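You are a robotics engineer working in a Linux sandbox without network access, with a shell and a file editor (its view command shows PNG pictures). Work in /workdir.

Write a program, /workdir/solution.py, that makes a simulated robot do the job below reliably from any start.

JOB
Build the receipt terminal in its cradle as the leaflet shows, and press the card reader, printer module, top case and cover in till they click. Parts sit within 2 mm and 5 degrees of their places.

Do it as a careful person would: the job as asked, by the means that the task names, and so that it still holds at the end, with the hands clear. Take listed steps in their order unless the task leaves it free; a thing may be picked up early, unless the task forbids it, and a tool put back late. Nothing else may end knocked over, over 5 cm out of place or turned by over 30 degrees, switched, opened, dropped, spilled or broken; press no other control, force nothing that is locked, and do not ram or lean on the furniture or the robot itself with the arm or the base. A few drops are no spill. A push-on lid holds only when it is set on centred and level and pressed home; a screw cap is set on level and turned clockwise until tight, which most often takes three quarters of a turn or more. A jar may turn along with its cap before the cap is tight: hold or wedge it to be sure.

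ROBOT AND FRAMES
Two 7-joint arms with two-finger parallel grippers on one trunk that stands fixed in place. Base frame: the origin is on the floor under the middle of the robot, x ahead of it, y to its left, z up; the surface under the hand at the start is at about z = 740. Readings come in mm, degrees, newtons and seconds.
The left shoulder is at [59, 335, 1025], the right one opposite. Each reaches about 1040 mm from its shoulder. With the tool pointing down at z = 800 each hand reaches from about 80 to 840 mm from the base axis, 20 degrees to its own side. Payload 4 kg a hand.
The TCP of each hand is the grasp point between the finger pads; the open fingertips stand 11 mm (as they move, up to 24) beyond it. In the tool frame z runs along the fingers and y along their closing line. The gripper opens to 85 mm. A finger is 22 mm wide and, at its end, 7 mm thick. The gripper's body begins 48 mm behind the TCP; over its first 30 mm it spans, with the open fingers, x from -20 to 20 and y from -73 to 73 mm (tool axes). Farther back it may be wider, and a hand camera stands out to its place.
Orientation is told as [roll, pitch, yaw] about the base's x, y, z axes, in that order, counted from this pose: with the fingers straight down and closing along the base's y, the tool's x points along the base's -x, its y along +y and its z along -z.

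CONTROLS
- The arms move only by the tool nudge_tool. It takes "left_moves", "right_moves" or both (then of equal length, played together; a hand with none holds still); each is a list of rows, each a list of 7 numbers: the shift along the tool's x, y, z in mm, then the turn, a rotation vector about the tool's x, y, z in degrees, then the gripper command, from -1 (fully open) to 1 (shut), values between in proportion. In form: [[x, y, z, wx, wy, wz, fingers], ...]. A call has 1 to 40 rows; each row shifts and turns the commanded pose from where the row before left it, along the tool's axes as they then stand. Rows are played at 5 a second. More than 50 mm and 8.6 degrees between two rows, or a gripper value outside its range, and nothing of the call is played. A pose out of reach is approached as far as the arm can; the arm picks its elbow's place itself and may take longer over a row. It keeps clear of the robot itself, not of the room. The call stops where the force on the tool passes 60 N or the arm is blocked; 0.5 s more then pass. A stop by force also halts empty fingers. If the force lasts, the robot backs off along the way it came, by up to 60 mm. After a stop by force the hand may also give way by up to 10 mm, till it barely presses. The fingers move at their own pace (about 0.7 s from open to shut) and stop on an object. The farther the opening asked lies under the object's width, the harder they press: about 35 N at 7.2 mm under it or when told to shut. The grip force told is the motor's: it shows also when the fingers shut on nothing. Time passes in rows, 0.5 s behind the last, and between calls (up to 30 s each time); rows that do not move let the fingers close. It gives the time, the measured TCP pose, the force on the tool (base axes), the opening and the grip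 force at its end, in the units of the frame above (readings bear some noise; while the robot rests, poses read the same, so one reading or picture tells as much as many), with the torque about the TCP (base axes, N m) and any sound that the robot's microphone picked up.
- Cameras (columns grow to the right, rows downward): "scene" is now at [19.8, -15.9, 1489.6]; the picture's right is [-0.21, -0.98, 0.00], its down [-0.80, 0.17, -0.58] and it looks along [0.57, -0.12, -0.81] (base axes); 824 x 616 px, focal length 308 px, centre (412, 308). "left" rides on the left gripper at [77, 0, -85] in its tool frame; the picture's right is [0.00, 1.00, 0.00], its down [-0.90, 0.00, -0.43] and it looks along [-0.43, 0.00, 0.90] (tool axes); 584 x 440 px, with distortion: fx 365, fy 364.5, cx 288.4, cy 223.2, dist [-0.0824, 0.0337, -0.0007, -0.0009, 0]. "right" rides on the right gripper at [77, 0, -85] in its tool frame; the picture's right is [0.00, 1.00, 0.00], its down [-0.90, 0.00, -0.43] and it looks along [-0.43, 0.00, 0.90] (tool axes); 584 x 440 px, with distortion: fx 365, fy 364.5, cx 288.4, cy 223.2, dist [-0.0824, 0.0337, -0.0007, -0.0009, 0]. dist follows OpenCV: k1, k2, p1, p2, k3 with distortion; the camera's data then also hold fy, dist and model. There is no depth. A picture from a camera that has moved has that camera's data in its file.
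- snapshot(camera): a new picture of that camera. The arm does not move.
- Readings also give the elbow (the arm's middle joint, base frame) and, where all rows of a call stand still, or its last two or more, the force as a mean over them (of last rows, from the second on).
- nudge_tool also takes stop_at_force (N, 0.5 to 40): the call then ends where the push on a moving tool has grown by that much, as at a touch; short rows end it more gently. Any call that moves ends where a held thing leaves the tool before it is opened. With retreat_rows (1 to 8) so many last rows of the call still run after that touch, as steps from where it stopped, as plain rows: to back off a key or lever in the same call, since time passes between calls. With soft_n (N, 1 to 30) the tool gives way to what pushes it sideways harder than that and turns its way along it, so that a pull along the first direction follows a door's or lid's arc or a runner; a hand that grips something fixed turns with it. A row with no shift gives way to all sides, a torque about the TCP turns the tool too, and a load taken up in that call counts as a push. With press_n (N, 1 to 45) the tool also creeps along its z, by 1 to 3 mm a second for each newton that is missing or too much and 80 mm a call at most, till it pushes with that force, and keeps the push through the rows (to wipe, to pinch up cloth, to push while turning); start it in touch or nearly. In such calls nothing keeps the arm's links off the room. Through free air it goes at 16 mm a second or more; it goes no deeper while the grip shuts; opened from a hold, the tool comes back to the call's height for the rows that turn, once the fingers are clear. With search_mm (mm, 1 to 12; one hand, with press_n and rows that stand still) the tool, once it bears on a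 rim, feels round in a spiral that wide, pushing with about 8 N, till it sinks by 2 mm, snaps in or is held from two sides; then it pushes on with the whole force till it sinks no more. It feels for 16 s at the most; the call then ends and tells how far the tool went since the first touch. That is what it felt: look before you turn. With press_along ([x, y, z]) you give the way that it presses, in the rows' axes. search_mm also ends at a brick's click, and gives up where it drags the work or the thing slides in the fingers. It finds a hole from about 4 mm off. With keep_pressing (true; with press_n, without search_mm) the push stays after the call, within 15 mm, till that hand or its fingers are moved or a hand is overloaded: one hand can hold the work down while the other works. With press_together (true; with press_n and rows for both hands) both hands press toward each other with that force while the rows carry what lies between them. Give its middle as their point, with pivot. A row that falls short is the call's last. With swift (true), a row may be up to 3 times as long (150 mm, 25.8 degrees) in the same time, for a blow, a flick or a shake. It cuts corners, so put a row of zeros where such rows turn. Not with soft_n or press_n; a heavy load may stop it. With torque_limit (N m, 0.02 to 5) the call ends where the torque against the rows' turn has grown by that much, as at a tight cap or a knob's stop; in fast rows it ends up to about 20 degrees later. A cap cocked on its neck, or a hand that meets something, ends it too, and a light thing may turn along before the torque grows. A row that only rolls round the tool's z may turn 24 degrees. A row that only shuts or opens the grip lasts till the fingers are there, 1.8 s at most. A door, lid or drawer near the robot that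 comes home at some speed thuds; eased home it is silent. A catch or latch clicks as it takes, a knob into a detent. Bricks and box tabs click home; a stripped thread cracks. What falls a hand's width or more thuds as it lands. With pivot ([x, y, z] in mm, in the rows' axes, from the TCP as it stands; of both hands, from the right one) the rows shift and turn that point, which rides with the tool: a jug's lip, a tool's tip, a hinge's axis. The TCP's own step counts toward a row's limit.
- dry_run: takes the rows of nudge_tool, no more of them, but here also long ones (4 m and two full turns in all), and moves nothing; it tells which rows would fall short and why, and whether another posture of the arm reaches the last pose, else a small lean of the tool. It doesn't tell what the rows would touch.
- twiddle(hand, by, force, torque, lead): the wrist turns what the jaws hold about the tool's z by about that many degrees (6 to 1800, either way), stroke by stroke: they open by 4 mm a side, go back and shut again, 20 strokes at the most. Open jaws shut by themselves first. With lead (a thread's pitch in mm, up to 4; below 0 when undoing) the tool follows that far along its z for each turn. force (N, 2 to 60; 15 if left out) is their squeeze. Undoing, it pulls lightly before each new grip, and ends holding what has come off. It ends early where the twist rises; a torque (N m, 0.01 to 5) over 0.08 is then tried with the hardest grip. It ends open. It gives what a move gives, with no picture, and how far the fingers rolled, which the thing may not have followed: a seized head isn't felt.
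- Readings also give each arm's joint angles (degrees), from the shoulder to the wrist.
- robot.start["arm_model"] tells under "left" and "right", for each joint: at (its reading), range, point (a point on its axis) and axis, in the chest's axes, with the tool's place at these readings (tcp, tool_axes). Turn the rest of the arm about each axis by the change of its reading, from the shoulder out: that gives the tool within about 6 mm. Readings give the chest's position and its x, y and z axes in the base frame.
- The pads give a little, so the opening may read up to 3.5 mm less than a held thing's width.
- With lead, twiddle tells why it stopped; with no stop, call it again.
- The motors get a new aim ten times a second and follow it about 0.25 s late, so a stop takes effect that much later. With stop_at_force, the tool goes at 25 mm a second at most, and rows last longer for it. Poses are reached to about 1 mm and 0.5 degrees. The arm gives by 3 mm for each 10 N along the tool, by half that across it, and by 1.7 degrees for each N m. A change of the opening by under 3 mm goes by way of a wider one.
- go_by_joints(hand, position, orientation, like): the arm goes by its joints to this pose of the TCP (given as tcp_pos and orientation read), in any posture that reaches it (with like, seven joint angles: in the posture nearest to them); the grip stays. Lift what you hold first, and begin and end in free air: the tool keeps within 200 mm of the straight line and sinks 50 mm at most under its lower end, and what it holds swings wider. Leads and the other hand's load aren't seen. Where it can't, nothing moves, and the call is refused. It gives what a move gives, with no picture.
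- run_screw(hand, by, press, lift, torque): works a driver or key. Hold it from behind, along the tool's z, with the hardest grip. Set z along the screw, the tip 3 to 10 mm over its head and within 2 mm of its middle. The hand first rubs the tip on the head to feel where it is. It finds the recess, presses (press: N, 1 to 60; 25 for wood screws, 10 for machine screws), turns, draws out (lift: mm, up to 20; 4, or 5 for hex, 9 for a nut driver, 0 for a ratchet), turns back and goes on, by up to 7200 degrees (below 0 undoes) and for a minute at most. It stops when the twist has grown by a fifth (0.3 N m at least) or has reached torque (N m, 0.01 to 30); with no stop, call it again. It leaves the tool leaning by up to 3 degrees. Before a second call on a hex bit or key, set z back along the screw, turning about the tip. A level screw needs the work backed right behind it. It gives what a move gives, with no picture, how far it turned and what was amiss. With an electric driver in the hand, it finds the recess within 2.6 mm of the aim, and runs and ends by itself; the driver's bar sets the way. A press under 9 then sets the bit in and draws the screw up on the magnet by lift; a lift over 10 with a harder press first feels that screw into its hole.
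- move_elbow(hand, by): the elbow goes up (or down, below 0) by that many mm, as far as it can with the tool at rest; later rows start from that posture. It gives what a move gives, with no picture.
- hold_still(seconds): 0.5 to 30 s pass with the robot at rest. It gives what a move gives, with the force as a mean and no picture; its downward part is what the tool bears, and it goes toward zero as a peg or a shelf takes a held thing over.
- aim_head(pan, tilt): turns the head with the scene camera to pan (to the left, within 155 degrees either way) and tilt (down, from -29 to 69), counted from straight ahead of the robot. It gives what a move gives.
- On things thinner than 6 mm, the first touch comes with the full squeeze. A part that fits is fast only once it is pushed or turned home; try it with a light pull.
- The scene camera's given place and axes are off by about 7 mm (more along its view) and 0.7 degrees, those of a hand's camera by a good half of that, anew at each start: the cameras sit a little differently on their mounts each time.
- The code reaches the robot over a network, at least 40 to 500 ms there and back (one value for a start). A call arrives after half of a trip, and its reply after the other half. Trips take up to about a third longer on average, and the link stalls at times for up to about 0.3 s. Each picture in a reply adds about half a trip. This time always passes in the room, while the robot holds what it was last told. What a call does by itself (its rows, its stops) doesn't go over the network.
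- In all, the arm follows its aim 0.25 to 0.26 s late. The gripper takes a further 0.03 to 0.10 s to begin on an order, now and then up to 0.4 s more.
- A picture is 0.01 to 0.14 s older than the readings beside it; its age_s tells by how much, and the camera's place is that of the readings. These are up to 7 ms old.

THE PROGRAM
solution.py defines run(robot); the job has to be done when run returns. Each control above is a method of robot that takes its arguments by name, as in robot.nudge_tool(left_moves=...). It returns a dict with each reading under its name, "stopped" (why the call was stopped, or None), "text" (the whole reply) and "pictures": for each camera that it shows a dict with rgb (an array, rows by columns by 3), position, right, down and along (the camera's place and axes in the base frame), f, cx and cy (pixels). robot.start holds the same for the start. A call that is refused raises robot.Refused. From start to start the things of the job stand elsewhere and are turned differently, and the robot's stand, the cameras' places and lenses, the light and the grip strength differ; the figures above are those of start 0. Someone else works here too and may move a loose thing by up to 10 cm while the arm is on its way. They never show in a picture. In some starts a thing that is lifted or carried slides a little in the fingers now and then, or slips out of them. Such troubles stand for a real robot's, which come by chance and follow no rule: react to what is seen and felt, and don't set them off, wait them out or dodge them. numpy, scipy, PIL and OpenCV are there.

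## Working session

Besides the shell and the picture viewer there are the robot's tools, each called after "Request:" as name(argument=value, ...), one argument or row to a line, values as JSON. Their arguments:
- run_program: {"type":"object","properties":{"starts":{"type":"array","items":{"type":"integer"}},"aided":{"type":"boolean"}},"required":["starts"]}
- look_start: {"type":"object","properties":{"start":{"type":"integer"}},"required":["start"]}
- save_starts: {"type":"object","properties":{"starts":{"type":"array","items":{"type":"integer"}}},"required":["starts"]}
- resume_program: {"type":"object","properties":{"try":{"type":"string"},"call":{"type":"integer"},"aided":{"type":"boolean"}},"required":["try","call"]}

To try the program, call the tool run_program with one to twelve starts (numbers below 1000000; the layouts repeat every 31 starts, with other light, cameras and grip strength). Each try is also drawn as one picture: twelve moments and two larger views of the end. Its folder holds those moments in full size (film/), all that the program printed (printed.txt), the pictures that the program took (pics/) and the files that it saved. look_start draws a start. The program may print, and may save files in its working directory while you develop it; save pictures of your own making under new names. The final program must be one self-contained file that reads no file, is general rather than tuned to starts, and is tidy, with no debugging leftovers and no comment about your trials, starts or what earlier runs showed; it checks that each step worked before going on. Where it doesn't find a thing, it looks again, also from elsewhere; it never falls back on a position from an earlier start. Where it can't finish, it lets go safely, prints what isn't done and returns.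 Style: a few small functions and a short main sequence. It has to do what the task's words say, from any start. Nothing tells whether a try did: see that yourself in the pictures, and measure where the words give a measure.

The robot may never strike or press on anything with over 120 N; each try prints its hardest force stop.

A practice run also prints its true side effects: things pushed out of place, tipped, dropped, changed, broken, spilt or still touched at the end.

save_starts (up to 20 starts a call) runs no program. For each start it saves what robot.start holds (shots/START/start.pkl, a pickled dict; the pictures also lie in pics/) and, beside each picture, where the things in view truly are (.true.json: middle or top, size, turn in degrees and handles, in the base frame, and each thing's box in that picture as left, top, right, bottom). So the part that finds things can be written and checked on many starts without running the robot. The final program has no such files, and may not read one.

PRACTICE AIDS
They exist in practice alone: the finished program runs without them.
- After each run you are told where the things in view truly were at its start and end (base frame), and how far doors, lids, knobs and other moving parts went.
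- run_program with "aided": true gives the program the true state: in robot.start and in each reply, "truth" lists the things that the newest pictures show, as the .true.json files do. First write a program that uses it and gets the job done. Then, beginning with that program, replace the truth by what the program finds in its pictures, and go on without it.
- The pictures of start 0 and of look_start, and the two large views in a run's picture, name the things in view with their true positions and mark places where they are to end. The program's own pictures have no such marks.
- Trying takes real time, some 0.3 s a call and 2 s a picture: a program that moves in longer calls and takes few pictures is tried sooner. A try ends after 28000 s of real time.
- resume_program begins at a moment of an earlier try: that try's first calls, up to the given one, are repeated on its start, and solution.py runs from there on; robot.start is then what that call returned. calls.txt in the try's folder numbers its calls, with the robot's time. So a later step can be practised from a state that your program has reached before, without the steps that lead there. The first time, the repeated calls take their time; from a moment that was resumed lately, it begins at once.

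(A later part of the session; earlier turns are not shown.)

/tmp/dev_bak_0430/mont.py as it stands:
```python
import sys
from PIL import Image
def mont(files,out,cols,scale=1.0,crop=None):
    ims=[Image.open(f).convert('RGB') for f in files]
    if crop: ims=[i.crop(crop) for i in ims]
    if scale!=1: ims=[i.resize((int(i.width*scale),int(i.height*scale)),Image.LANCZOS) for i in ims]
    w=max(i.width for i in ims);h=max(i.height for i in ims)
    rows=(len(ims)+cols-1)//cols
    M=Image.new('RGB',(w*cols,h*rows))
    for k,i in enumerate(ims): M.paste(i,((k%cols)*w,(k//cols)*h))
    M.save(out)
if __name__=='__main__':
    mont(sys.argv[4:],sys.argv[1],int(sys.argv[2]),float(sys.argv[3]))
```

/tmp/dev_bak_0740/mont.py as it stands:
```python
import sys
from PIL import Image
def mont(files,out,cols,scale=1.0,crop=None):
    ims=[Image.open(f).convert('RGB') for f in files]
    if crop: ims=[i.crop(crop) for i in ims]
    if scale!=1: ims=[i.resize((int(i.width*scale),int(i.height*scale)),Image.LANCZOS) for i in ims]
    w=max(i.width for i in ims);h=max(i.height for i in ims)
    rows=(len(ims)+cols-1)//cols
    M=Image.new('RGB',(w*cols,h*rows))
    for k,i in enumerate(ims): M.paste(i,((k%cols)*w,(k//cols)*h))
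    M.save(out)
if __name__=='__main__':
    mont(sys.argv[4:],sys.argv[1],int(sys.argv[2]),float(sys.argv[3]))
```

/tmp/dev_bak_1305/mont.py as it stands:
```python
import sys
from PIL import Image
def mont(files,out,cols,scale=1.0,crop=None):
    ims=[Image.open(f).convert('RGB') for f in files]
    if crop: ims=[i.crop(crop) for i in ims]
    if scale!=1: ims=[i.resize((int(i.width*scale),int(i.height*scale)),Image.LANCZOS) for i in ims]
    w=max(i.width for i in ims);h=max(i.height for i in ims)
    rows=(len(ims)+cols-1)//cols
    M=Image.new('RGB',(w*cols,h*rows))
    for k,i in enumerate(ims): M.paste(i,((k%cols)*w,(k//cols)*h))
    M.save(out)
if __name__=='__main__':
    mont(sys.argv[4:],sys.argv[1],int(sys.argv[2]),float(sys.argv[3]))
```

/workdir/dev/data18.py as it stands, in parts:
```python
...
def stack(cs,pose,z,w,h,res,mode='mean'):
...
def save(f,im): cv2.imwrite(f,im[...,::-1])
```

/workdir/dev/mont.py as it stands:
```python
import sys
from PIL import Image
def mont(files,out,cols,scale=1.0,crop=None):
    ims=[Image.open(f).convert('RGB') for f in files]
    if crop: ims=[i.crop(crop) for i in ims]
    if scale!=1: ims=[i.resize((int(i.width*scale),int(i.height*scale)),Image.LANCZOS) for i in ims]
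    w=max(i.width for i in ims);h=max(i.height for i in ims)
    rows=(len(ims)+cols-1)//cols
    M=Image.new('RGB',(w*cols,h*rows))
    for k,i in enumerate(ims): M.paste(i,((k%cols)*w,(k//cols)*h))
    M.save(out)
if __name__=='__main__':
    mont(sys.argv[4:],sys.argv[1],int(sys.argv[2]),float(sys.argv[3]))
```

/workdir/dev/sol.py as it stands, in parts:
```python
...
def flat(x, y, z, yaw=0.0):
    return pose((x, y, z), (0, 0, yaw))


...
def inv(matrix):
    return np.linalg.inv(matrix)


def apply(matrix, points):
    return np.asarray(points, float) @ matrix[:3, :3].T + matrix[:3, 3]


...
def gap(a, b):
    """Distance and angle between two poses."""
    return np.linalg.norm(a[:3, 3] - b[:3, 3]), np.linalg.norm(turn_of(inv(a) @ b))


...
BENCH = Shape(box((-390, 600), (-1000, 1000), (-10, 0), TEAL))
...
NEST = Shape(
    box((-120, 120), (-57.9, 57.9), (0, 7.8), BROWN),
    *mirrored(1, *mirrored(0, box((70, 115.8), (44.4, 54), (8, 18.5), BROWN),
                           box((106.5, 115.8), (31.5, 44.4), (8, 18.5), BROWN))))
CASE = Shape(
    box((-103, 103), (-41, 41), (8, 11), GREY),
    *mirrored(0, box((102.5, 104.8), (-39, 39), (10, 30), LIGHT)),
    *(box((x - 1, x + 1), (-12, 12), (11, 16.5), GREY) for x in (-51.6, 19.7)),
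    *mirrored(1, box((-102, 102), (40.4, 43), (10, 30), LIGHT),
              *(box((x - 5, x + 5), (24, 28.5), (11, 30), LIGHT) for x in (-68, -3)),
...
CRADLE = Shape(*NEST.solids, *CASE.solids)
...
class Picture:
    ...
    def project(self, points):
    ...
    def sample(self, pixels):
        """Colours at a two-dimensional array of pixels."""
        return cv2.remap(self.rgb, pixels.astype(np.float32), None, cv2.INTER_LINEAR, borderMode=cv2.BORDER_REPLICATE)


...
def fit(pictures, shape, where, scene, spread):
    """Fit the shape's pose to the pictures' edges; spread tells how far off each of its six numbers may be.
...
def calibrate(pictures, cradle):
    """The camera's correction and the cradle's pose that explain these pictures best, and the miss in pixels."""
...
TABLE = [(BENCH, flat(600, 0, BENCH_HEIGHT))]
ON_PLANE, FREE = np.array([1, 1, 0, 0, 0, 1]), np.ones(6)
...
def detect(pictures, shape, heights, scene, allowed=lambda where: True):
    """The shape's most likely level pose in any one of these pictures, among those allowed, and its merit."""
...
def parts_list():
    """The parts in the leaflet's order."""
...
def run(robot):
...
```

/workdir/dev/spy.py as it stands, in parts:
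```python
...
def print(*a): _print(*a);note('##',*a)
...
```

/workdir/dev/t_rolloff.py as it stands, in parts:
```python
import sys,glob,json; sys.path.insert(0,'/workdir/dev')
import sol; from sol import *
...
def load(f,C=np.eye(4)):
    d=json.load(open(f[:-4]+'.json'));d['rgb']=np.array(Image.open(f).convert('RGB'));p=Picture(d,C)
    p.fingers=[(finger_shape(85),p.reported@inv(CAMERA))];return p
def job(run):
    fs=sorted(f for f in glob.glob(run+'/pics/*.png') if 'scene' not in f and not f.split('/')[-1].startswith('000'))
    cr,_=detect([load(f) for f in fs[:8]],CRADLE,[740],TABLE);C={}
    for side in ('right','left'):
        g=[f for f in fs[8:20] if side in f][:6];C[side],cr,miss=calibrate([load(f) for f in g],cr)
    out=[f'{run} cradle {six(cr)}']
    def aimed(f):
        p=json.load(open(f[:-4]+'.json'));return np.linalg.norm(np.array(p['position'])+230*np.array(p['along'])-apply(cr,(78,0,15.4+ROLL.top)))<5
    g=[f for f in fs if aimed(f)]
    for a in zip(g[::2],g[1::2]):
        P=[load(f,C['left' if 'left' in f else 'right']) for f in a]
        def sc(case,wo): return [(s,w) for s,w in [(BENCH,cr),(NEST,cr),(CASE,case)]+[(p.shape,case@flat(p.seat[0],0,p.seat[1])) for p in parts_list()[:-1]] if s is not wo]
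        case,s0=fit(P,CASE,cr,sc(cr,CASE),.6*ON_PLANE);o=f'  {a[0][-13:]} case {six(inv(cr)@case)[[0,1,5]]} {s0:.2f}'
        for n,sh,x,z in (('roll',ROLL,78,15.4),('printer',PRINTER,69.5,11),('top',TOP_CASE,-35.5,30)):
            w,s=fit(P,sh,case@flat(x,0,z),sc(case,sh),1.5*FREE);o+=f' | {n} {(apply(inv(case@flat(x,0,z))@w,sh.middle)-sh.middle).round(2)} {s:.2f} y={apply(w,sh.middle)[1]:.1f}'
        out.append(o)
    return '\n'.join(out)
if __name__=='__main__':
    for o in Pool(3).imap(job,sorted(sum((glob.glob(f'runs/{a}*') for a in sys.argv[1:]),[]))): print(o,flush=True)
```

Request:
run_program(
  starts=[161,162,163,164,165,166,167,168,169,170,171,172],
)

```text
start 161: the program ran to its end; ended at 777 s after 451 calls; force stops 0; side effects: none; picture: runs/048_start161/film.png
truly, at the start (base frame, mm): green battery middle [599.0, 402.0, 749.0], turned -158.0 degrees; main board middle [559.0, 290.0, 757.0], turned -77.0 degrees; keypad middle [518.0, -166.0, 746.0], turned 133.0 degrees; display middle [683.0, -70.0, 745.0], turned -123.0 degrees; small paper roll middle [522.0, 128.0, 755.0], turned -168.0 degrees; card reader middle [495.0, 29.0, 745.0], turned -5.0 degrees; terminal printer module middle [714.0, 321.0, 756.0], turned 1.0 degrees; top case middle [791.0, -284.0, 756.0], turned 132.0 degrees; printer cover middle [797.0, -73.0, 757.0], turned 72.0 degrees; bottom case middle [695.0, 60.0, 765.0], turned -90.0 degrees
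truly, at the end (base frame, mm): keypad middle [627.0, 60.0, 782.0], turned -90.0 degrees; display middle [692.0, 59.0, 781.0], turned -90.0 degrees; top case middle [659.0, 60.0, 786.0], turned -90.0 degrees; printer cover middle [765.0, 60.0, 788.0], turned -90.0 degrees; board rest middle [559.0, 290.0, 747.0], turned 11.0 degrees; module nest middle [655.0, -475.0, 750.0], turned -86.0 degrees; bare printer module middle [778.0, -520.0, 756.0], turned 82.0 degrees
The terminal is built.

start 162: the program ran to its end; ended at 784 s after 400 calls; force stops 0; side effects: none; picture: runs/048_start162/film.png
truly, at the start (base frame, mm): green battery middle [406.0, -89.0, 749.0], turned 37.0 degrees; main board middle [643.0, 130.0, 757.0], turned -83.0 degrees; keypad middle [677.0, -284.0, 746.0], turned -175.0 degrees; display middle [605.0, -139.0, 745.0], turned -78.0 degrees; small paper roll middle [515.0, 222.0, 755.0], turned 175.0 degrees; card reader middle [616.0, 257.0, 745.0], turned 44.0 degrees; terminal printer module middle [819.0, 282.0, 756.0], turned -103.0 degrees; top case middle [528.0, -305.0, 756.0], turned -166.0 degrees; printer cover middle [710.0, -152.0, 757.0], turned -4.0 degrees; board rest middle [643.0, 130.0, 747.0], turned 5.0 degrees; bottom case middle [595.0, 10.0, 765.0], turned -90.0 degrees; roll rest middle [700.0, 280.0, 744.0], turned 0.0 degrees
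truly, at the end (base frame, mm): keypad middle [528.0, 11.0, 782.0], turned -90.0 degrees; display middle [593.0, 11.0, 781.0], turned -90.0 degrees; small paper roll middle [674.0, 11.0, 770.0], turned -90.0 degrees; terminal printer module middle [665.0, 10.0, 767.0], turned -90.0 degrees; top case middle [560.0, 10.0, 786.0], turned -90.0 degrees; printer cover middle [665.0, 10.0, 788.0], turned -91.0 degrees; module nest middle [555.0, -525.0, 750.0], turned -86.0 degrees; bare printer module middle [678.0, -570.0, 756.0], turned 82.0 degrees; roll rest middle [700.0, 280.0, 744.0], turned 0.0 degrees; board rest middle [643.0, 130.0, 747.0], turned 5.0 degrees
The terminal is built.

start 163: the program ran to its end; ended at 759 s after 408 calls; force stops 0; side effects: none; picture: runs/048_start163/film.png
truly, at the start (base frame, mm): green battery middle [398.0, 133.0, 749.0], turned 166.0 degrees; main board middle [515.0, 117.0, 757.0], turned -87.0 degrees; keypad middle [393.0, -100.0, 746.0], turned -66.0 degrees; display middle [438.0, -259.0, 745.0], turned -74.0 degrees; small paper roll middle [545.0, 193.0, 755.0], turned 92.0 degrees; card reader middle [582.0, 49.0, 745.0], turned -169.0 degrees; terminal printer module middle [691.0, 76.0, 756.0], turned 173.0 degrees; top case middle [598.0, -382.0, 756.0], turned -141.0 degrees; printer cover middle [575.0, -233.0, 757.0], turned 165.0 degrees; board rest middle [515.0, 117.0, 747.0], turned 1.0 degrees; roll rest middle [700.0, 180.0, 744.0], turned 0.0 degrees; bottom case middle [595.0, -90.0, 765.0], turned -90.0 degrees; yellow display cloth middle [815.0, 365.0, 754.0]
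truly, at the end (base frame, mm): keypad middle [526.0, -90.0, 782.0], turned -90.0 degrees; display middle [591.0, -90.0, 781.0], turned -90.0 degrees; small paper roll middle [672.0, -90.0, 770.0], turned -90.0 degrees; terminal printer module middle [664.0, -89.0, 767.0], turned -90.0 degrees; top case middle [559.0, -89.0, 786.0], turned -90.0 degrees; printer cover middle [664.0, -89.0, 788.0], turned -90.0 degrees; module nest middle [555.0, -625.0, 750.0], turned -86.0 degrees; board rest middle [515.0, 117.0, 747.0], turned 1.0 degrees; bare printer module middle [678.0, -670.0, 756.0], turned 82.0 degrees; bottom case middle [594.0, -89.0, 765.0], turned -90.0 degrees
Starting again: the display has slipped out.
The terminal is built.

start 164: the program ran to its end; ended at 696 s after 398 calls; force stops 0; side effects: none; picture: runs/048_start164/film.png
truly, at the start (base frame, mm): green battery middle [447.0, 181.0, 749.0], turned -110.0 degrees; main board middle [572.0, 114.0, 757.0], turned -92.0 degrees; keypad middle [402.0, -235.0, 746.0], turned -119.0 degrees; display middle [510.0, -361.0, 745.0], turned 148.0 degrees; small paper roll middle [552.0, 239.0, 755.0], turned -57.0 degrees; card reader middle [430.0, 51.0, 745.0], turned 161.0 degrees; terminal printer module middle [669.0, 17.0, 756.0], turned -40.0 degrees; top case middle [648.0, -370.0, 756.0], turned -169.0 degrees; printer cover middle [689.0, -220.0, 757.0], turned -159.0 degrees; board rest middle [572.0, 114.0, 747.0], turned -4.0 degrees; roll rest middle [700.0, 180.0, 744.0], turned 0.0 degrees; bottom case middle [595.0, -90.0, 765.0], turned -90.0 degrees; yellow display cloth middle [815.0, 365.0, 754.0]
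truly, at the end (base frame, mm): keypad middle [527.0, -89.0, 782.0], turned -90.0 degrees; display middle [592.0, -90.0, 781.0], turned -90.0 degrees; small paper roll middle [673.0, -89.0, 770.0], turned -90.0 degrees; terminal printer module middle [664.0, -90.0, 767.0], turned -90.0 degrees; top case middle [559.0, -89.0, 786.0], turned -90.0 degrees; printer cover middle [664.0, -90.0, 788.0], turned -90.0 degrees; module nest middle [555.0, -625.0, 750.0], turned -86.0 degrees; bare printer module middle [678.0, -670.0, 756.0], turned 82.0 degrees; board rest middle [572.0, 114.0, 747.0], turned -4.0 degrees; bottom case middle [595.0, -90.0, 765.0], turned -90.0 degrees
Starting again: the fingers met something at the battery.
The terminal is built.

start 165: the program ran to its end; ended at 686 s after 443 calls; force stops 0; side effects: none; picture: runs/048_start165/film.png
truly, at the start (base frame, mm): green battery middle [387.0, -87.0, 749.0], turned -58.0 degrees; main board middle [584.0, 77.0, 757.0], turned -64.0 degrees; keypad middle [418.0, -202.0, 746.0], turned -170.0 degrees; display middle [653.0, -299.0, 745.0], turned -143.0 degrees; small paper roll middle [734.0, 203.0, 755.0], turned -85.0 degrees; card reader middle [522.0, -251.0, 745.0], turned 75.0 degrees; terminal printer module middle [730.0, 39.0, 756.0], turned -112.0 degrees; top case middle [518.0, -435.0, 756.0], turned 71.0 degrees; printer cover middle [775.0, -274.0, 757.0], turned -87.0 degrees; board rest middle [584.0, 77.0, 747.0], turned 24.0 degrees; roll rest middle [750.0, 130.0, 744.0], turned 0.0 degrees; bottom case middle [645.0, -140.0, 765.0], turned -90.0 degrees; yellow display cloth middle [865.0, 315.0, 754.0]
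truly, at the end (base frame, mm): keypad middle [578.0, -140.0, 782.0], turned -90.0 degrees; display middle [643.0, -140.0, 781.0], turned 90.0 degrees; small paper roll middle [724.0, -139.0, 770.0], turned -90.0 degrees; top case middle [610.0, -140.0, 786.0], turned -90.0 degrees; printer cover middle [715.0, -140.0, 788.0], turned -90.0 degrees; module nest middle [605.0, -675.0, 750.0], turned -86.0 degrees; bottom case middle [646.0, -140.0, 765.0], turned -90.0 degrees
The terminal is built.

start 166: the program ran to its end; ended at 825 s after 411 calls; force stops 0; side effects: none; picture: runs/048_start166/film.png
truly, at the start (base frame, mm): green battery middle [727.0, 174.0, 749.0], turned -84.0 degrees; main board middle [468.0, 279.0, 757.0], turned -74.0 degrees; keypad middle [463.0, -78.0, 746.0], turned -15.0 degrees; display middle [399.0, 144.0, 745.0], turned -149.0 degrees; small paper roll middle [611.0, 358.0, 755.0], turned 171.0 degrees; card reader middle [597.0, -59.0, 745.0], turned 81.0 degrees; terminal printer module middle [635.0, 239.0, 756.0], turned -97.0 degrees; top case middle [387.0, -223.0, 756.0], turned 137.0 degrees; printer cover middle [701.0, -182.0, 757.0], turned 172.0 degrees; board rest middle [468.0, 279.0, 747.0], turned 14.0 degrees; bottom case middle [595.0, 60.0, 765.0], turned -90.0 degrees; roll rest middle [700.0, 330.0, 744.0], turned 0.0 degrees
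truly, at the end (base frame, mm): keypad middle [527.0, 61.0, 782.0], turned -90.0 degrees; display middle [592.0, 60.0, 781.0], turned 90.0 degrees; small paper roll middle [673.0, 60.0, 770.0], turned -90.0 degrees; terminal printer module middle [665.0, 61.0, 767.0], turned -90.0 degrees; top case middle [559.0, 61.0, 786.0], turned -90.0 degrees; printer cover middle [665.0, 61.0, 788.0], turned -90.0 degrees; module nest middle [555.0, -475.0, 750.0], turned -86.0 degrees; board rest middle [468.0, 279.0, 747.0], turned 14.0 degrees; bare printer module middle [678.0, -520.0, 756.0], turned 82.0 degrees; roll rest middle [700.0, 330.0, 744.0], turned 0.0 degrees
Starting again: the card reader is not in the fingers.
The terminal is built.

start 167: the program ran to its end; ended at 797 s after 505 calls; force stops 0; side effects: none; picture: runs/048_start167/film.png
truly, at the start (base frame, mm): green battery middle [662.0, 258.0, 749.0], turned 131.0 degrees; main board middle [534.0, 121.0, 757.0], turned -89.0 degrees; keypad middle [386.0, -113.0, 746.0], turned 149.0 degrees; display middle [625.0, -399.0, 745.0], turned -6.0 degrees; small paper roll middle [542.0, 235.0, 755.0], turned -82.0 degrees; card reader middle [603.0, 15.0, 745.0], turned -24.0 degrees; terminal printer module middle [698.0, 51.0, 756.0], turned -71.0 degrees; top case middle [488.0, -379.0, 756.0], turned -164.0 degrees; printer cover middle [656.0, -229.0, 757.0], turned -76.0 degrees; bottom case middle [595.0, -90.0, 765.0], turned -90.0 degrees; board rest middle [534.0, 121.0, 747.0], turned -1.0 degrees; roll rest middle [700.0, 180.0, 744.0], turned 0.0 degrees
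truly, at the end (base frame, mm): keypad middle [527.0, -89.0, 782.0], turned -90.0 degrees; display middle [593.0, -89.0, 781.0], turned 90.0 degrees; small paper roll middle [674.0, -89.0, 770.0], turned -90.0 degrees; terminal printer module middle [665.0, -90.0, 767.0], turned -90.0 degrees; top case middle [560.0, -90.0, 786.0], turned -90.0 degrees; printer cover middle [665.0, -90.0, 788.0], turned -90.0 degrees; module nest middle [555.0, -625.0, 750.0], turned -86.0 degrees; board rest middle [534.0, 121.0, 747.0], turned -1.0 degrees; bare printer module middle [678.0, -670.0, 756.0], turned 82.0 degrees
Starting again: the battery has slipped out.
Starting again: the battery has slipped out.
Starting again: the display has slipped out.
The terminal is built.

start 168: the program ran to its end; ended at 747 s after 435 calls; force stops 0; side effects: none; picture: runs/048_start168/film.png
truly, at the start (base frame, mm): green battery middle [487.0, 99.0, 749.0], turned 21.0 degrees; main board middle [618.0, 147.0, 757.0], turned -69.0 degrees; keypad middle [456.0, -15.0, 746.0], turned -124.0 degrees; display middle [618.0, -175.0, 745.0], turned -111.0 degrees; small paper roll middle [841.0, 211.0, 755.0], turned 23.0 degrees; card reader middle [593.0, 247.0, 745.0], turned 70.0 degrees; terminal printer module middle [742.0, 113.0, 756.0], turned 7.0 degrees; top case middle [657.0, -339.0, 756.0], turned 141.0 degrees; printer cover middle [760.0, -172.0, 757.0], turned -81.0 degrees; board rest middle [618.0, 147.0, 747.0], turned 19.0 degrees; bottom case middle [645.0, -40.0, 765.0], turned -90.0 degrees; roll rest middle [750.0, 230.0, 744.0], turned 0.0 degrees; yellow display cloth middle [865.0, 415.0, 754.0]
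truly, at the end (base frame, mm): keypad middle [576.0, -39.0, 782.0], turned -90.0 degrees; display middle [641.0, -39.0, 781.0], turned 90.0 degrees; small paper roll middle [723.0, -39.0, 770.0], turned -90.0 degrees; top case middle [609.0, -39.0, 786.0], turned -90.0 degrees; printer cover middle [714.0, -39.0, 788.0], turned -90.0 degrees; module nest middle [605.0, -575.0, 750.0], turned -86.0 degrees; board rest middle [618.0, 147.0, 747.0], turned 19.0 degrees; bare printer module middle [728.0, -620.0, 756.0], turned 82.0 degrees
The terminal is built.

start 169: the program ran to its end; ended at 699 s after 399 calls; force stops 0; side effects: none; picture: runs/048_start169/film.png
truly, at the start (base frame, mm): green battery middle [588.0, 350.0, 749.0], turned 121.0 degrees; main board middle [625.0, 243.0, 757.0], turned -81.0 degrees; keypad middle [461.0, 69.0, 746.0], turned -81.0 degrees; display middle [501.0, -140.0, 745.0], turned 73.0 degrees; small paper roll middle [764.0, 209.0, 755.0], turned -6.0 degrees; card reader middle [483.0, 183.0, 745.0], turned -68.0 degrees; terminal printer module middle [669.0, 119.0, 756.0], turned -141.0 degrees; top case middle [514.0, -266.0, 756.0], turned 68.0 degrees; printer cover middle [661.0, -135.0, 757.0], turned -108.0 degrees; board rest middle [625.0, 243.0, 747.0], turned 7.0 degrees; bottom case middle [645.0, 10.0, 765.0], turned -90.0 degrees; roll rest middle [750.0, 280.0, 744.0], turned 0.0 degrees
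truly, at the end (base frame, mm): keypad middle [577.0, 10.0, 782.0], turned -90.0 degrees; display middle [642.0, 10.0, 781.0], turned -90.0 degrees; small paper roll middle [723.0, 11.0, 770.0], turned -90.0 degrees; terminal printer module middle [714.0, 10.0, 767.0], turned -90.0 degrees; top case middle [609.0, 10.0, 786.0], turned -90.0 degrees; printer cover middle [714.0, 10.0, 788.0], turned -90.0 degrees; module nest middle [605.0, -525.0, 750.0], turned -86.0 degrees; board rest middle [625.0, 243.0, 747.0], turned 7.0 degrees; bare printer module middle [728.0, -570.0, 756.0], turned 82.0 degrees; roll rest middle [750.0, 280.0, 744.0], turned 0.0 degrees
The terminal is built.

start 170: the program ran to its end; ended at 646 s after 368 calls; force stops 0; side effects: none; picture: runs/048_start170/film.png
truly, at the start (base frame, mm): green battery middle [369.0, -20.0, 749.0], turned -26.0 degrees; main board middle [458.0, 142.0, 757.0], turned -94.0 degrees; keypad middle [535.0, -175.0, 746.0], turned -147.0 degrees; display middle [646.0, 150.0, 745.0], turned 88.0 degrees; small paper roll middle [520.0, 347.0, 755.0], turned -57.0 degrees; card reader middle [529.0, 247.0, 745.0], turned -73.0 degrees; terminal printer module middle [745.0, 186.0, 756.0], turned -95.0 degrees; top case middle [432.0, -314.0, 756.0], turned -123.0 degrees; printer cover middle [678.0, -125.0, 757.0], turned -159.0 degrees; bottom case middle [595.0, 10.0, 765.0], turned -90.0 degrees; roll rest middle [700.0, 280.0, 744.0], turned 0.0 degrees; module nest middle [555.0, -525.0, 750.0], turned -86.0 degrees; pink display cloth middle [845.0, -310.0, 759.0]
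truly, at the end (base frame, mm): keypad middle [528.0, 11.0, 782.0], turned -90.0 degrees; display middle [593.0, 11.0, 781.0], turned 90.0 degrees; small paper roll middle [674.0, 11.0, 770.0], turned 90.0 degrees; terminal printer module middle [665.0, 11.0, 767.0], turned -90.0 degrees; top case middle [560.0, 11.0, 786.0], turned -90.0 degrees; printer cover middle [665.0, 11.0, 788.0], turned -90.0 degrees; module nest middle [555.0, -525.0, 750.0], turned -86.0 degrees; board rest middle [458.0, 142.0, 747.0], turned -6.0 degrees; bare printer module middle [678.0, -570.0, 756.0], turned 82.0 degrees; roll rest middle [700.0, 280.0, 744.0], turned 0.0 degrees
The terminal is built.

start 171: the program ran to its end; ended at 883 s after 514 calls; force stops 0; side effects: none; picture: runs/048_start171/film.png
truly, at the start (base frame, mm): green battery middle [713.0, 70.0, 749.0], turned -103.0 degrees; main board middle [517.0, 117.0, 757.0], turned -58.0 degrees; keypad middle [388.0, -137.0, 746.0], turned -172.0 degrees; display middle [581.0, -171.0, 745.0], turned -141.0 degrees; small paper roll middle [682.0, 130.0, 755.0], turned 6.0 degrees; card reader middle [637.0, 192.0, 745.0], turned 117.0 degrees; terminal printer module middle [804.0, 235.0, 756.0], turned 74.0 degrees; top case middle [662.0, -322.0, 756.0], turned 118.0 degrees; printer cover middle [695.0, -171.0, 757.0], turned -79.0 degrees; board rest middle [517.0, 117.0, 747.0], turned 30.0 degrees; bottom case middle [595.0, -40.0, 765.0], turned -90.0 degrees; roll rest middle [700.0, 230.0, 744.0], turned 0.0 degrees
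truly, at the end (base frame, mm): keypad middle [527.0, -40.0, 782.0], turned -90.0 degrees; display middle [591.0, -40.0, 781.0], turned -90.0 degrees; small paper roll middle [673.0, -39.0, 770.0], turned 90.0 degrees; terminal printer module middle [664.0, -40.0, 767.0], turned -90.0 degrees; top case middle [559.0, -40.0, 786.0], turned -90.0 degrees; printer cover middle [665.0, -40.0, 788.0], turned -90.0 degrees; module nest middle [555.0, -575.0, 750.0], turned -86.0 degrees; bare printer module middle [678.0, -620.0, 756.0], turned 82.0 degrees; board rest middle [517.0, 117.0, 747.0], turned 30.0 degrees; roll rest middle [700.0, 230.0, 744.0], turned 0.0 degrees
Starting again: the battery has slipped out.
Starting again: the keypad is not in the fingers.
Starting again: the cover has slipped out.
The terminal is built.

start 172: the program ran to its end; ended at 1093 s after 562 calls; force stops 0; side effects: none; picture: runs/048_start172/film.png
truly, at the start (base frame, mm): green battery middle [590.0, -210.0, 749.0], turned -23.0 degrees; main board middle [543.0, 149.0, 757.0], turned -95.0 degrees; keypad middle [400.0, 44.0, 746.0], turned -102.0 degrees; display middle [473.0, -262.0, 745.0], turned 68.0 degrees; small paper roll middle [408.0, -37.0, 755.0], turned -5.0 degrees; card reader middle [706.0, 275.0, 745.0], turned -141.0 degrees; terminal printer module middle [721.0, 84.0, 756.0], turned 134.0 degrees; top case middle [637.0, -407.0, 756.0], turned 152.0 degrees; printer cover middle [678.0, -251.0, 757.0], turned -99.0 degrees; bottom case middle [595.0, -90.0, 765.0], turned -90.0 degrees; roll rest middle [700.0, 180.0, 744.0], turned 0.0 degrees
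truly, at the end (base frame, mm): main board middle [560.0, -91.0, 773.0], turned -90.0 degrees; keypad middle [527.0, -91.0, 782.0], turned -90.0 degrees; display middle [592.0, -91.0, 781.0], turned 90.0 degrees; small paper roll middle [674.0, -90.0, 770.0], turned -90.0 degrees; terminal printer module middle [665.0, -90.0, 767.0], turned -90.0 degrees; top case middle [560.0, -90.0, 786.0], turned -90.0 degrees; printer cover middle [665.0, -90.0, 788.0], turned -90.0 degrees; module nest middle [555.0, -625.0, 750.0], turned -86.0 degrees; board rest middle [543.0, 149.0, 747.0], turned -7.0 degrees; bare printer module middle [678.0, -670.0, 756.0], turned 82.0 degrees; bottom case middle [596.0, -90.0, 765.0], turned -90.0 degrees
Starting again: the card reader has slipped out.
Starting again: the display has slipped out.
Starting again: the cover has slipped out.
The terminal is built.
```

```bash
cd /workdir; cat > dev/t_inner.py <<'E'
import sys; sys.path.insert(0,'/workdir/dev')
from t_rolloff import *
def job(run):
    fs=sorted(f for f in glob.glob(run+'/pics/*.png') if 'scene' not in f and not f.split('/')[-1].startswith('000'))
    cr,_=detect([load(f) for f in fs[:8]],CRADLE,[740],TABLE);C={}
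    for side in ('right','left'):
        g=[f for f in fs[8:20] if side in f][:6];C[side],cr,miss=calibrate([load(f) for f in g],cr)
    PL=parts_list();o=run[-3:];keep={}
    aim={f:(lambda p:np.array(p['position'])+230*np.array(p['along']))(json.load(open(f[:-4]+'.json'))) for f in fs}
    for at,which in ((1,(0,1)),(2,(2,)),(3,(3,)),(7,(7,))):
        q=PL[at];g=[f for f in fs if np.linalg.norm(aim[f]-apply(cr,(q.seat[0],0,q.seat[1]+q.shape.top)))<4][-2:]
        P=[load(f,C['left' if 'left' in f else 'right']) for f in g];keep[at]=P[-1]
        def sc(case,wo): return [(s,w) for s,w in [(BENCH,cr),(NEST,cr),(CASE,case)]+[(p.shape,case@flat(p.seat[0],0,p.seat[1])) for p in PL[:at+1]] if s is not wo]
        case,s0=fit(P,CASE,cr,sc(cr,CASE),.6*ON_PLANE)
        for k in which:
            p=PL[k];seat=case@flat(p.seat[0],0,p.seat[1]);w,s=fit(P,p.shape,seat,sc(case,p.shape),1.5*FREE)
            d=apply(inv(seat)@w,p.shape.middle)-p.shape.middle
            o+=f' | {p.name.split()[-1][:7]} xy{np.hypot(*d[:2]):.1f} z{d[2]:+.1f} {gap(seat,w)[1]:.1f}deg s{s:.2f}'
    p=keep[1];G=apply(cr,np.stack(np.meshgrid(np.arange(-115,45,.5),np.arange(55,-55,-.5),[22.]),-1)[:,:,0])
    im=p.sample(p.project(G));im=np.clip(im*110/im.mean(),0,255).astype('uint8');cv2.putText(im,run[-3:],(4,18),0,.6,(255,255,0),2)
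    return o,im
if __name__=='__main__':
    R=Pool(2).map(job,sorted(glob.glob('runs/047*')+glob.glob('runs/048*')))
    print('\n'.join(o for o,_ in R));I=[i for _,i in R]
    Image.fromarray(np.vstack([np.hstack(I[k:k+4]) for k in range(0,24,4)])).save('v/inner.png')
E
time OMP_NUM_THREADS=1 python dev/t_inner.py; ls runs/048_start164/pics | grep png | sed -n '28,48p' | tr '\n' ' '
```

```text
149 | reader xy0.0 z+0.6 0.7deg s0.92 | battery xy0.1 z+0.4 1.1deg s0.90 | board xy0.3 z+0.2 0.8deg s0.75 | module xy0.3 z+0.5 0.5deg s0.65 | roll xy0.2 z+0.4 0.7deg s0.94
150 | reader xy0.1 z+0.6 1.0deg s0.93 | battery xy0.5 z+0.3 0.8deg s0.86 | board xy0.5 z+0.4 0.8deg s0.73 | module xy0.5 z+0.9 1.4deg s0.64 | roll xy0.7 z+0.3 0.3deg s0.82
151 | reader xy0.2 z+0.3 0.7deg s0.90 | battery xy0.2 z+0.1 1.1deg s0.83 | board xy0.4 z+0.1 0.9deg s0.75 | module xy0.6 z+0.5 1.5deg s0.59 | roll xy0.3 z+0.8 0.7deg s0.83
152 | reader xy0.0 z+0.6 0.7deg s0.91 | battery xy0.5 z+0.3 1.3deg s0.90 | board xy0.2 z+0.3 1.0deg s0.73 | module xy0.4 z+0.5 0.3deg s0.66 | roll xy0.3 z+0.7 0.5deg s0.91
153 | reader xy0.2 z+0.1 0.6deg s0.90 | battery xy0.4 z-0.2 0.9deg s0.85 | board xy0.4 z-0.2 0.9deg s0.72 | module xy0.6 z+0.4 0.7deg s0.70 | roll xy0.2 z+0.7 0.4deg s0.90
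154 | reader xy0.2 z+0.2 0.9deg s0.93 | battery xy0.4 z+0.0 0.4deg s0.83 | board xy0.2 z+0.6 0.7deg s0.72 | module xy0.6 z+1.0 1.0deg s0.62 | roll xy0.2 z+1.3 0.4deg s0.83
155 | reader xy0.1 z+0.8 1.0deg s0.95 | battery xy0.6 z+0.6 0.9deg s0.88 | board xy0.5 z+0.3 0.5deg s0.75 | module xy0.5 z+0.8 1.0deg s0.67 | roll xy0.9 z+0.5 0.7deg s0.96
156 | reader xy0.2 z+0.1 0.9deg s0.94 | battery xy0.4 z-0.1 0.5deg s0.87 | board xy0.6 z-0.1 0.4deg s0.78 | module xy0.5 z+0.3 0.8deg s0.69 | roll xy0.3 z+0.2 0.3deg s0.87
157 | reader xy0.1 z+0.8 0.6deg s0.94 | battery xy0.5 z+0.2 1.0deg s0.85 | board xy0.3 z+0.2 0.8deg s0.73 | module xy0.8 z-0.4 2.0deg s0.62 | roll xy0.3 z+0.4 0.3deg s0.88
158 | reader xy0.1 z+0.3 0.5deg s0.93 | battery xy0.2 z-0.1 0.7deg s0.80 | board xy0.9 z+0.4 0.7deg s0.74 | module xy0.5 z+1.0 1.1deg s0.66 | roll xy0.3 z+0.9 0.4deg s0.91
159 | reader xy0.2 z+0.1 1.3deg s0.95 | battery xy0.2 z+0.0 0.5deg s0.82 | board xy0.1 z+1.1 1.1deg s0.75 | module xy0.3 z-0.0 2.0deg s0.63 | roll xy1.3 z+1.2 0.7deg s0.85
160 | reader xy0.1 z+1.1 0.4deg s0.91 | battery xy0.6 z+0.5 1.1deg s0.76 | board xy0.4 z+0.0 0.6deg s0.73 | module xy0.5 z+0.5 1.4deg s0.59 | roll xy1.3 z+0.2 0.4deg s0.96
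161 | reader xy0.1 z+0.5 1.0deg s0.92 | battery xy0.4 z+0.1 0.8deg s0.84 | board xy0.5 z+0.3 0.6deg s0.69 | module xy0.1 z-0.2 0.9deg s0.63 | roll xy0.9 z+0.8 0.5deg s0.90
162 | reader xy0.1 z+1.0 0.6deg s0.92 | battery xy0.7 z+0.8 0.9deg s0.88 | board xy0.2 z+0.3 0.8deg s0.76 | module xy0.7 z+0.9 1.3deg s0.68 | roll xy1.0 z+0.6 0.3deg s0.92
163 | reader xy0.1 z+0.4 0.6deg s0.92 | battery xy0.4 z+0.1 1.7deg s0.87 | board xy0.5 z+0.3 0.8deg s0.74 | module xy0.5 z+0.4 1.1deg s0.65 | roll xy0.5 z+0.4 0.3deg s0.92
164 | reader xy0.0 z+0.8 0.6deg s0.91 | battery xy0.6 z+0.4 1.1deg s0.88 | board xy0.4 z-0.0 0.8deg s0.77 | module xy0.3 z+0.5 0.4deg s0.57 | roll xy0.4 z+0.5 0.2deg s0.94
165 | reader xy0.2 z+0.2 1.0deg s0.95 | battery xy0.4 z+0.1 1.0deg s0.84 | board xy0.5 z+0.3 0.8deg s0.75 | module xy0.6 z+0.3 1.2deg s0.59 | roll xy0.7 z+0.5 0.6deg s0.94
166 | reader xy0.1 z+0.6 1.0deg s0.93 | battery xy0.5 z+0.3 1.1deg s0.84 | board xy0.8 z+0.3 0.8deg s0.74 | module xy0.7 z+0.5 1.7deg s0.64 | roll xy0.5 z+0.5 0.2deg s0.95
167 | reader xy0.1 z+0.5 0.7deg s0.91 | battery xy0.3 z+0.4 0.5deg s0.81 | board xy0.4 z+0.5 1.0deg s0.73 | module xy0.6 z+0.9 1.1deg s0.63 | roll xy1.0 z+0.9 0.4deg s0.77
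168 | reader xy0.0 z+0.6 1.0deg s0.92 | battery xy0.4 z+0.5 1.4deg s0.85 | board xy0.3 z+0.0 0.6deg s0.74 | module xy0.4 z+0.4 1.3deg s0.64 | roll xy0.5 z+0.1 0.6deg s0.91
169 | reader xy0.2 z-0.1 0.9deg s0.93 | battery xy0.4 z-0.4 0.8deg s0.89 | board xy0.5 z-0.1 1.0deg s0.77 | module xy0.3 z+0.4 1.0deg s0.65 | roll xy0.9 z-0.2 0.5deg s0.95
170 | reader xy0.1 z+0.5 0.4deg s0.94 | battery xy0.5 z+0.3 0.6deg s0.88 | board xy0.6 z+0.1 0.5deg s0.78 | module xy0.7 z+0.8 1.9deg s0.64 | roll xy0.3 z+0.6 0.3deg s0.92
171 | reader xy0.1 z+0.7 0.6deg s0.92 | battery xy0.2 z+0.1 0.9deg s0.83 | board xy0.5 z-0.1 0.7deg s0.77 | module xy0.5 z+0.5 1.8deg s0.69 | roll xy0.9 z+0.1 0.4deg s0.95
172 | reader xy0.1 z+0.5 1.0deg s0.95 | battery xy0.4 z+0.1 0.9deg s0.94 | board xy0.6 z-0.2 0.6deg s0.79 | module xy0.6 z+0.8 1.6deg s0.68 | roll xy0.5 z+0.2 0.3deg s0.96
104_left.png 121_left.png 125_left.png 128_left.png 132_left.png 135_left.png 144_left.png 148_left.png 151_left.png 155_left.png 159_left.png 162_left.png 166_left.png 171_left.png 177_left.png 188_left.png 191_left.png 194_left.png 198_left.png 201_left.png 207_left.png 
real	1m40.774s
user	3m0.304s
sys	0m15.266s
```

View /workdir/v/inner.png

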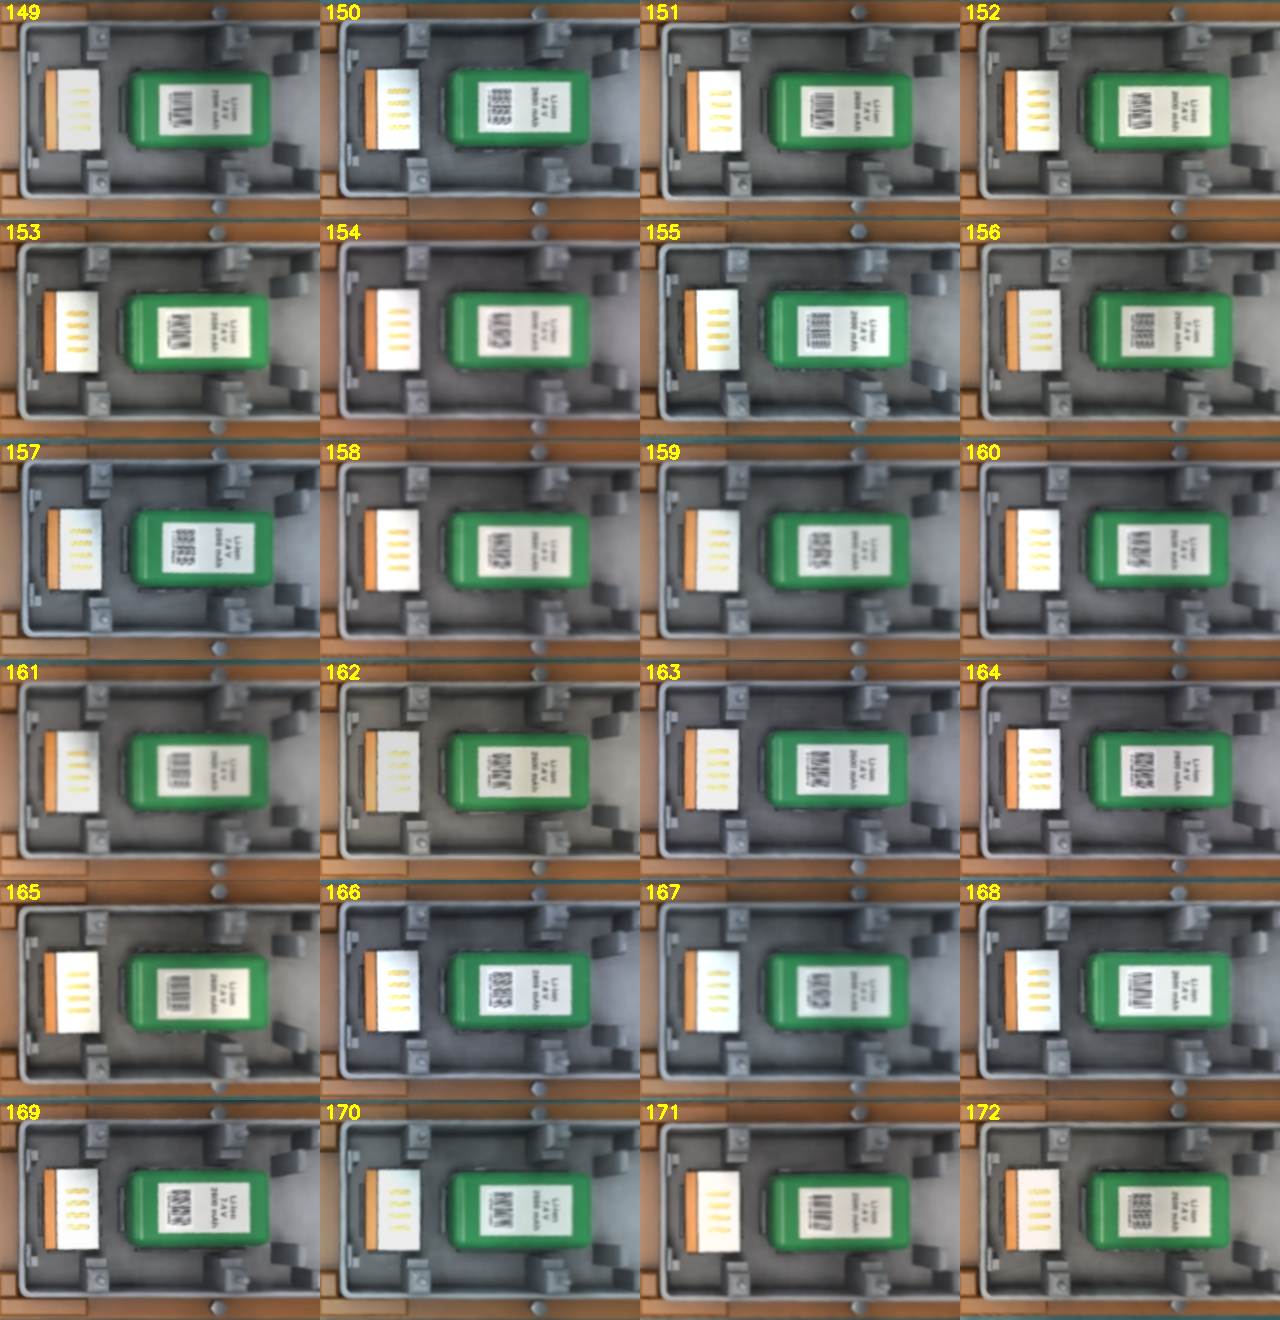

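```bash
cd /workdir; python dev/mont.py v/chk.png 3 0.75 runs/048_start164/pics/{132,135,144,148,151,166}_left.png; cat runs/04[78]*/printed.txt | sed -E 's/the (card reader|battery|main board|printer module|keypad|display|top case|paper roll|cover)/PART/' | sort | uniq -c; echo tries with slips: $(grep -l slipped runs/04[78]*/printed.txt | wc -l); echo tries with any retry: $(grep -l again runs/04[78]*/printed.txt | wc -l); cmp solution.py runs/048_start172/solution.py && echo same; awk 'length>120' solution.py | wc -l; grep -n '#' solution.py | grep -v -- '-----' | cut -c1-130
```

```text
     24 Starting again: PART has slipped out.
      3 Starting again: PART is not in the fingers.
      1 Starting again: PART is not where it was.
      1 Starting again: the fingers met something at PART.
     24 The terminal is built.
tries with slips: 11
tries with any retry: 15
same
0
685:SURVIVORS = ((70, 6), (70, 5), (60, 4), (40, 4), (25, 4), (16, 4), *[(12, 4)] * 4)    # families, and poses of each
922:    tips: tuple                  # where the fingertips are
923:    axis: int                    # the axis along which they close
925:    lean: float = 24             # how far the hand may lean about that axis
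942:    seat: tuple                  # its x and z in the case
943:    entry: float                 # the height over the seat at which it meets its neighbours
944:    grips: list                  # the holds for which the case has room
945:    press: tuple = None          # for a part that clicks, the x, z and opening at which the fingertips can press it
946:    turns: tuple = (0,)          # the ways round that it may sit
947:    slant: float = 0             # how far behind the seat it has to come in
948:    landing: np.ndarray = field(default_factory=pose)    # where it is let go, seen from the seat
949:    rest: float = 0              # how high over the bench it is laid out
952:    doubts: int = 0              # how often it has been left in the case in vain
953:    missed: list = field(default_factory=list)           # the grips that have come to nothing
```

View /workdir/v/chk.png

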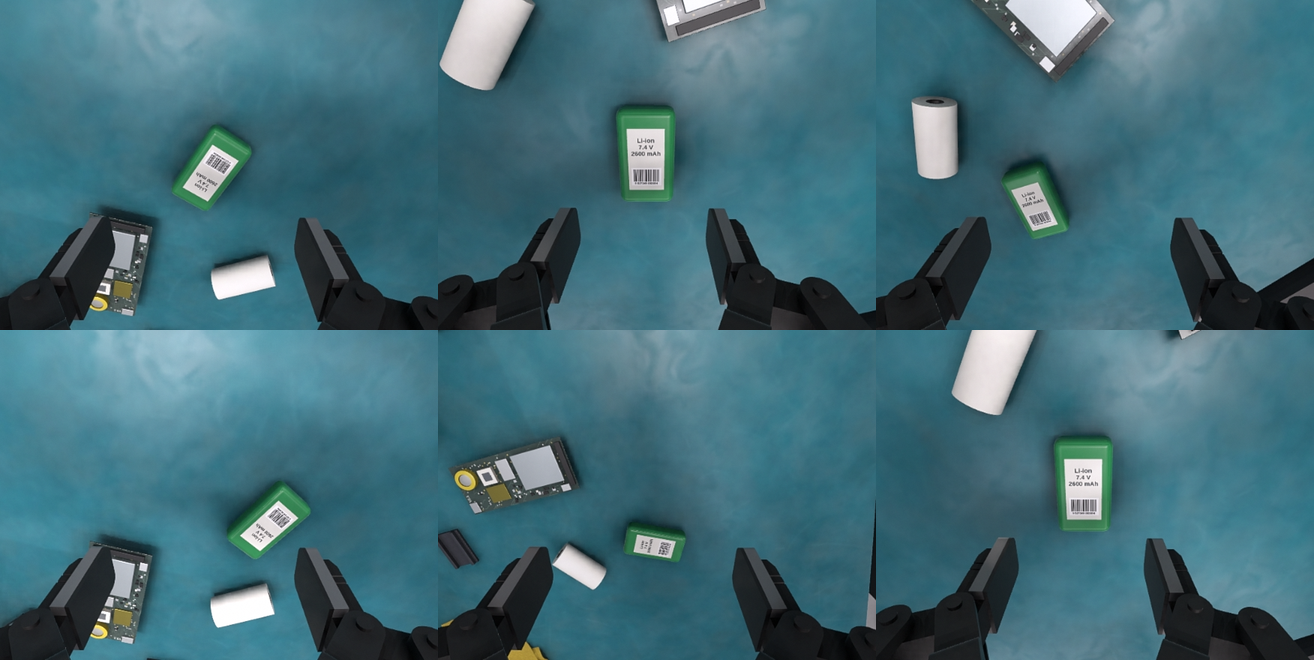

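View /workdir/runs/048_start172/film.png

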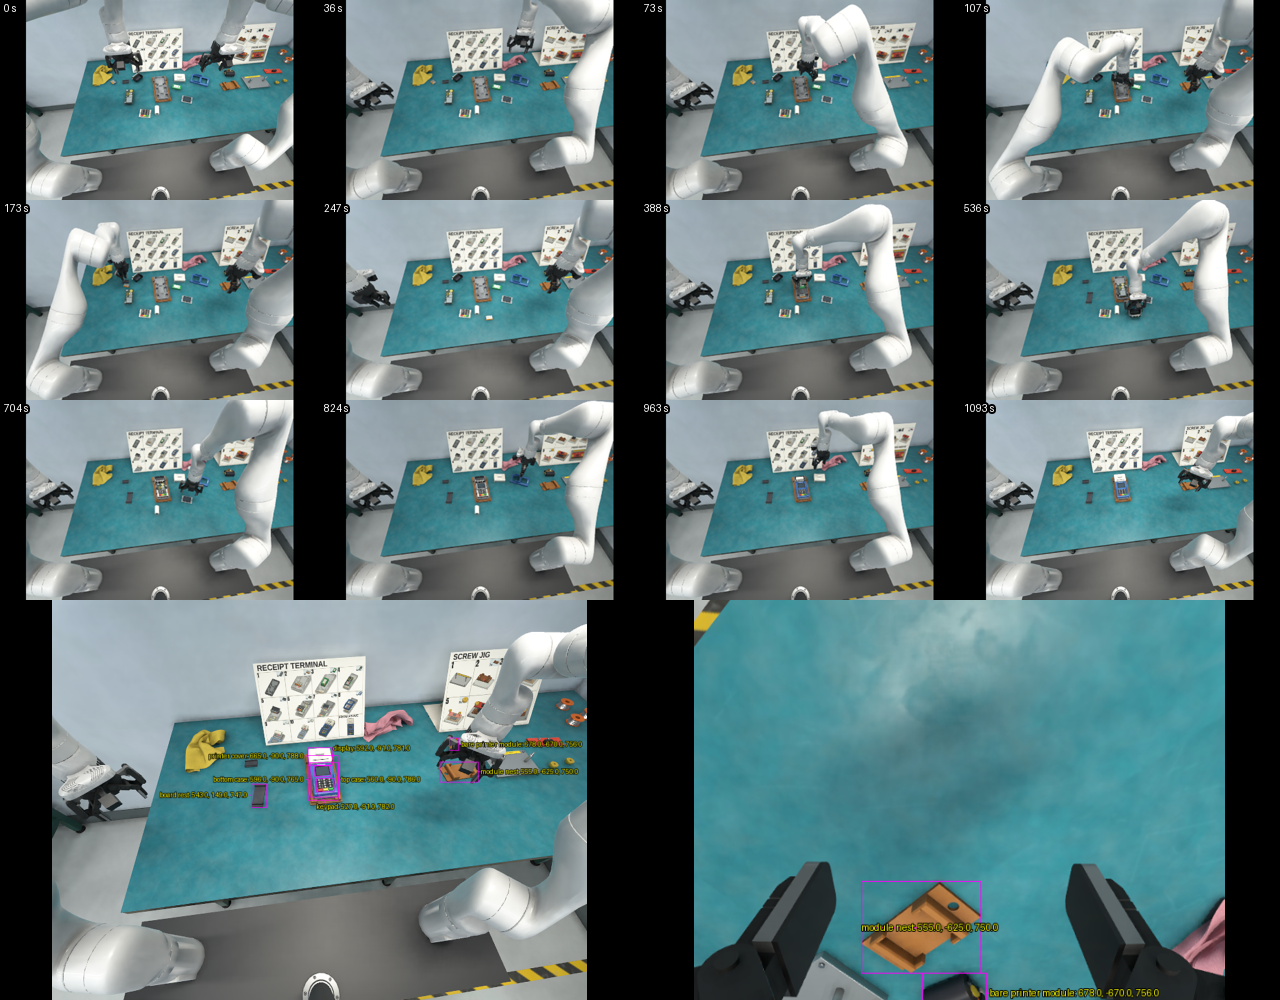

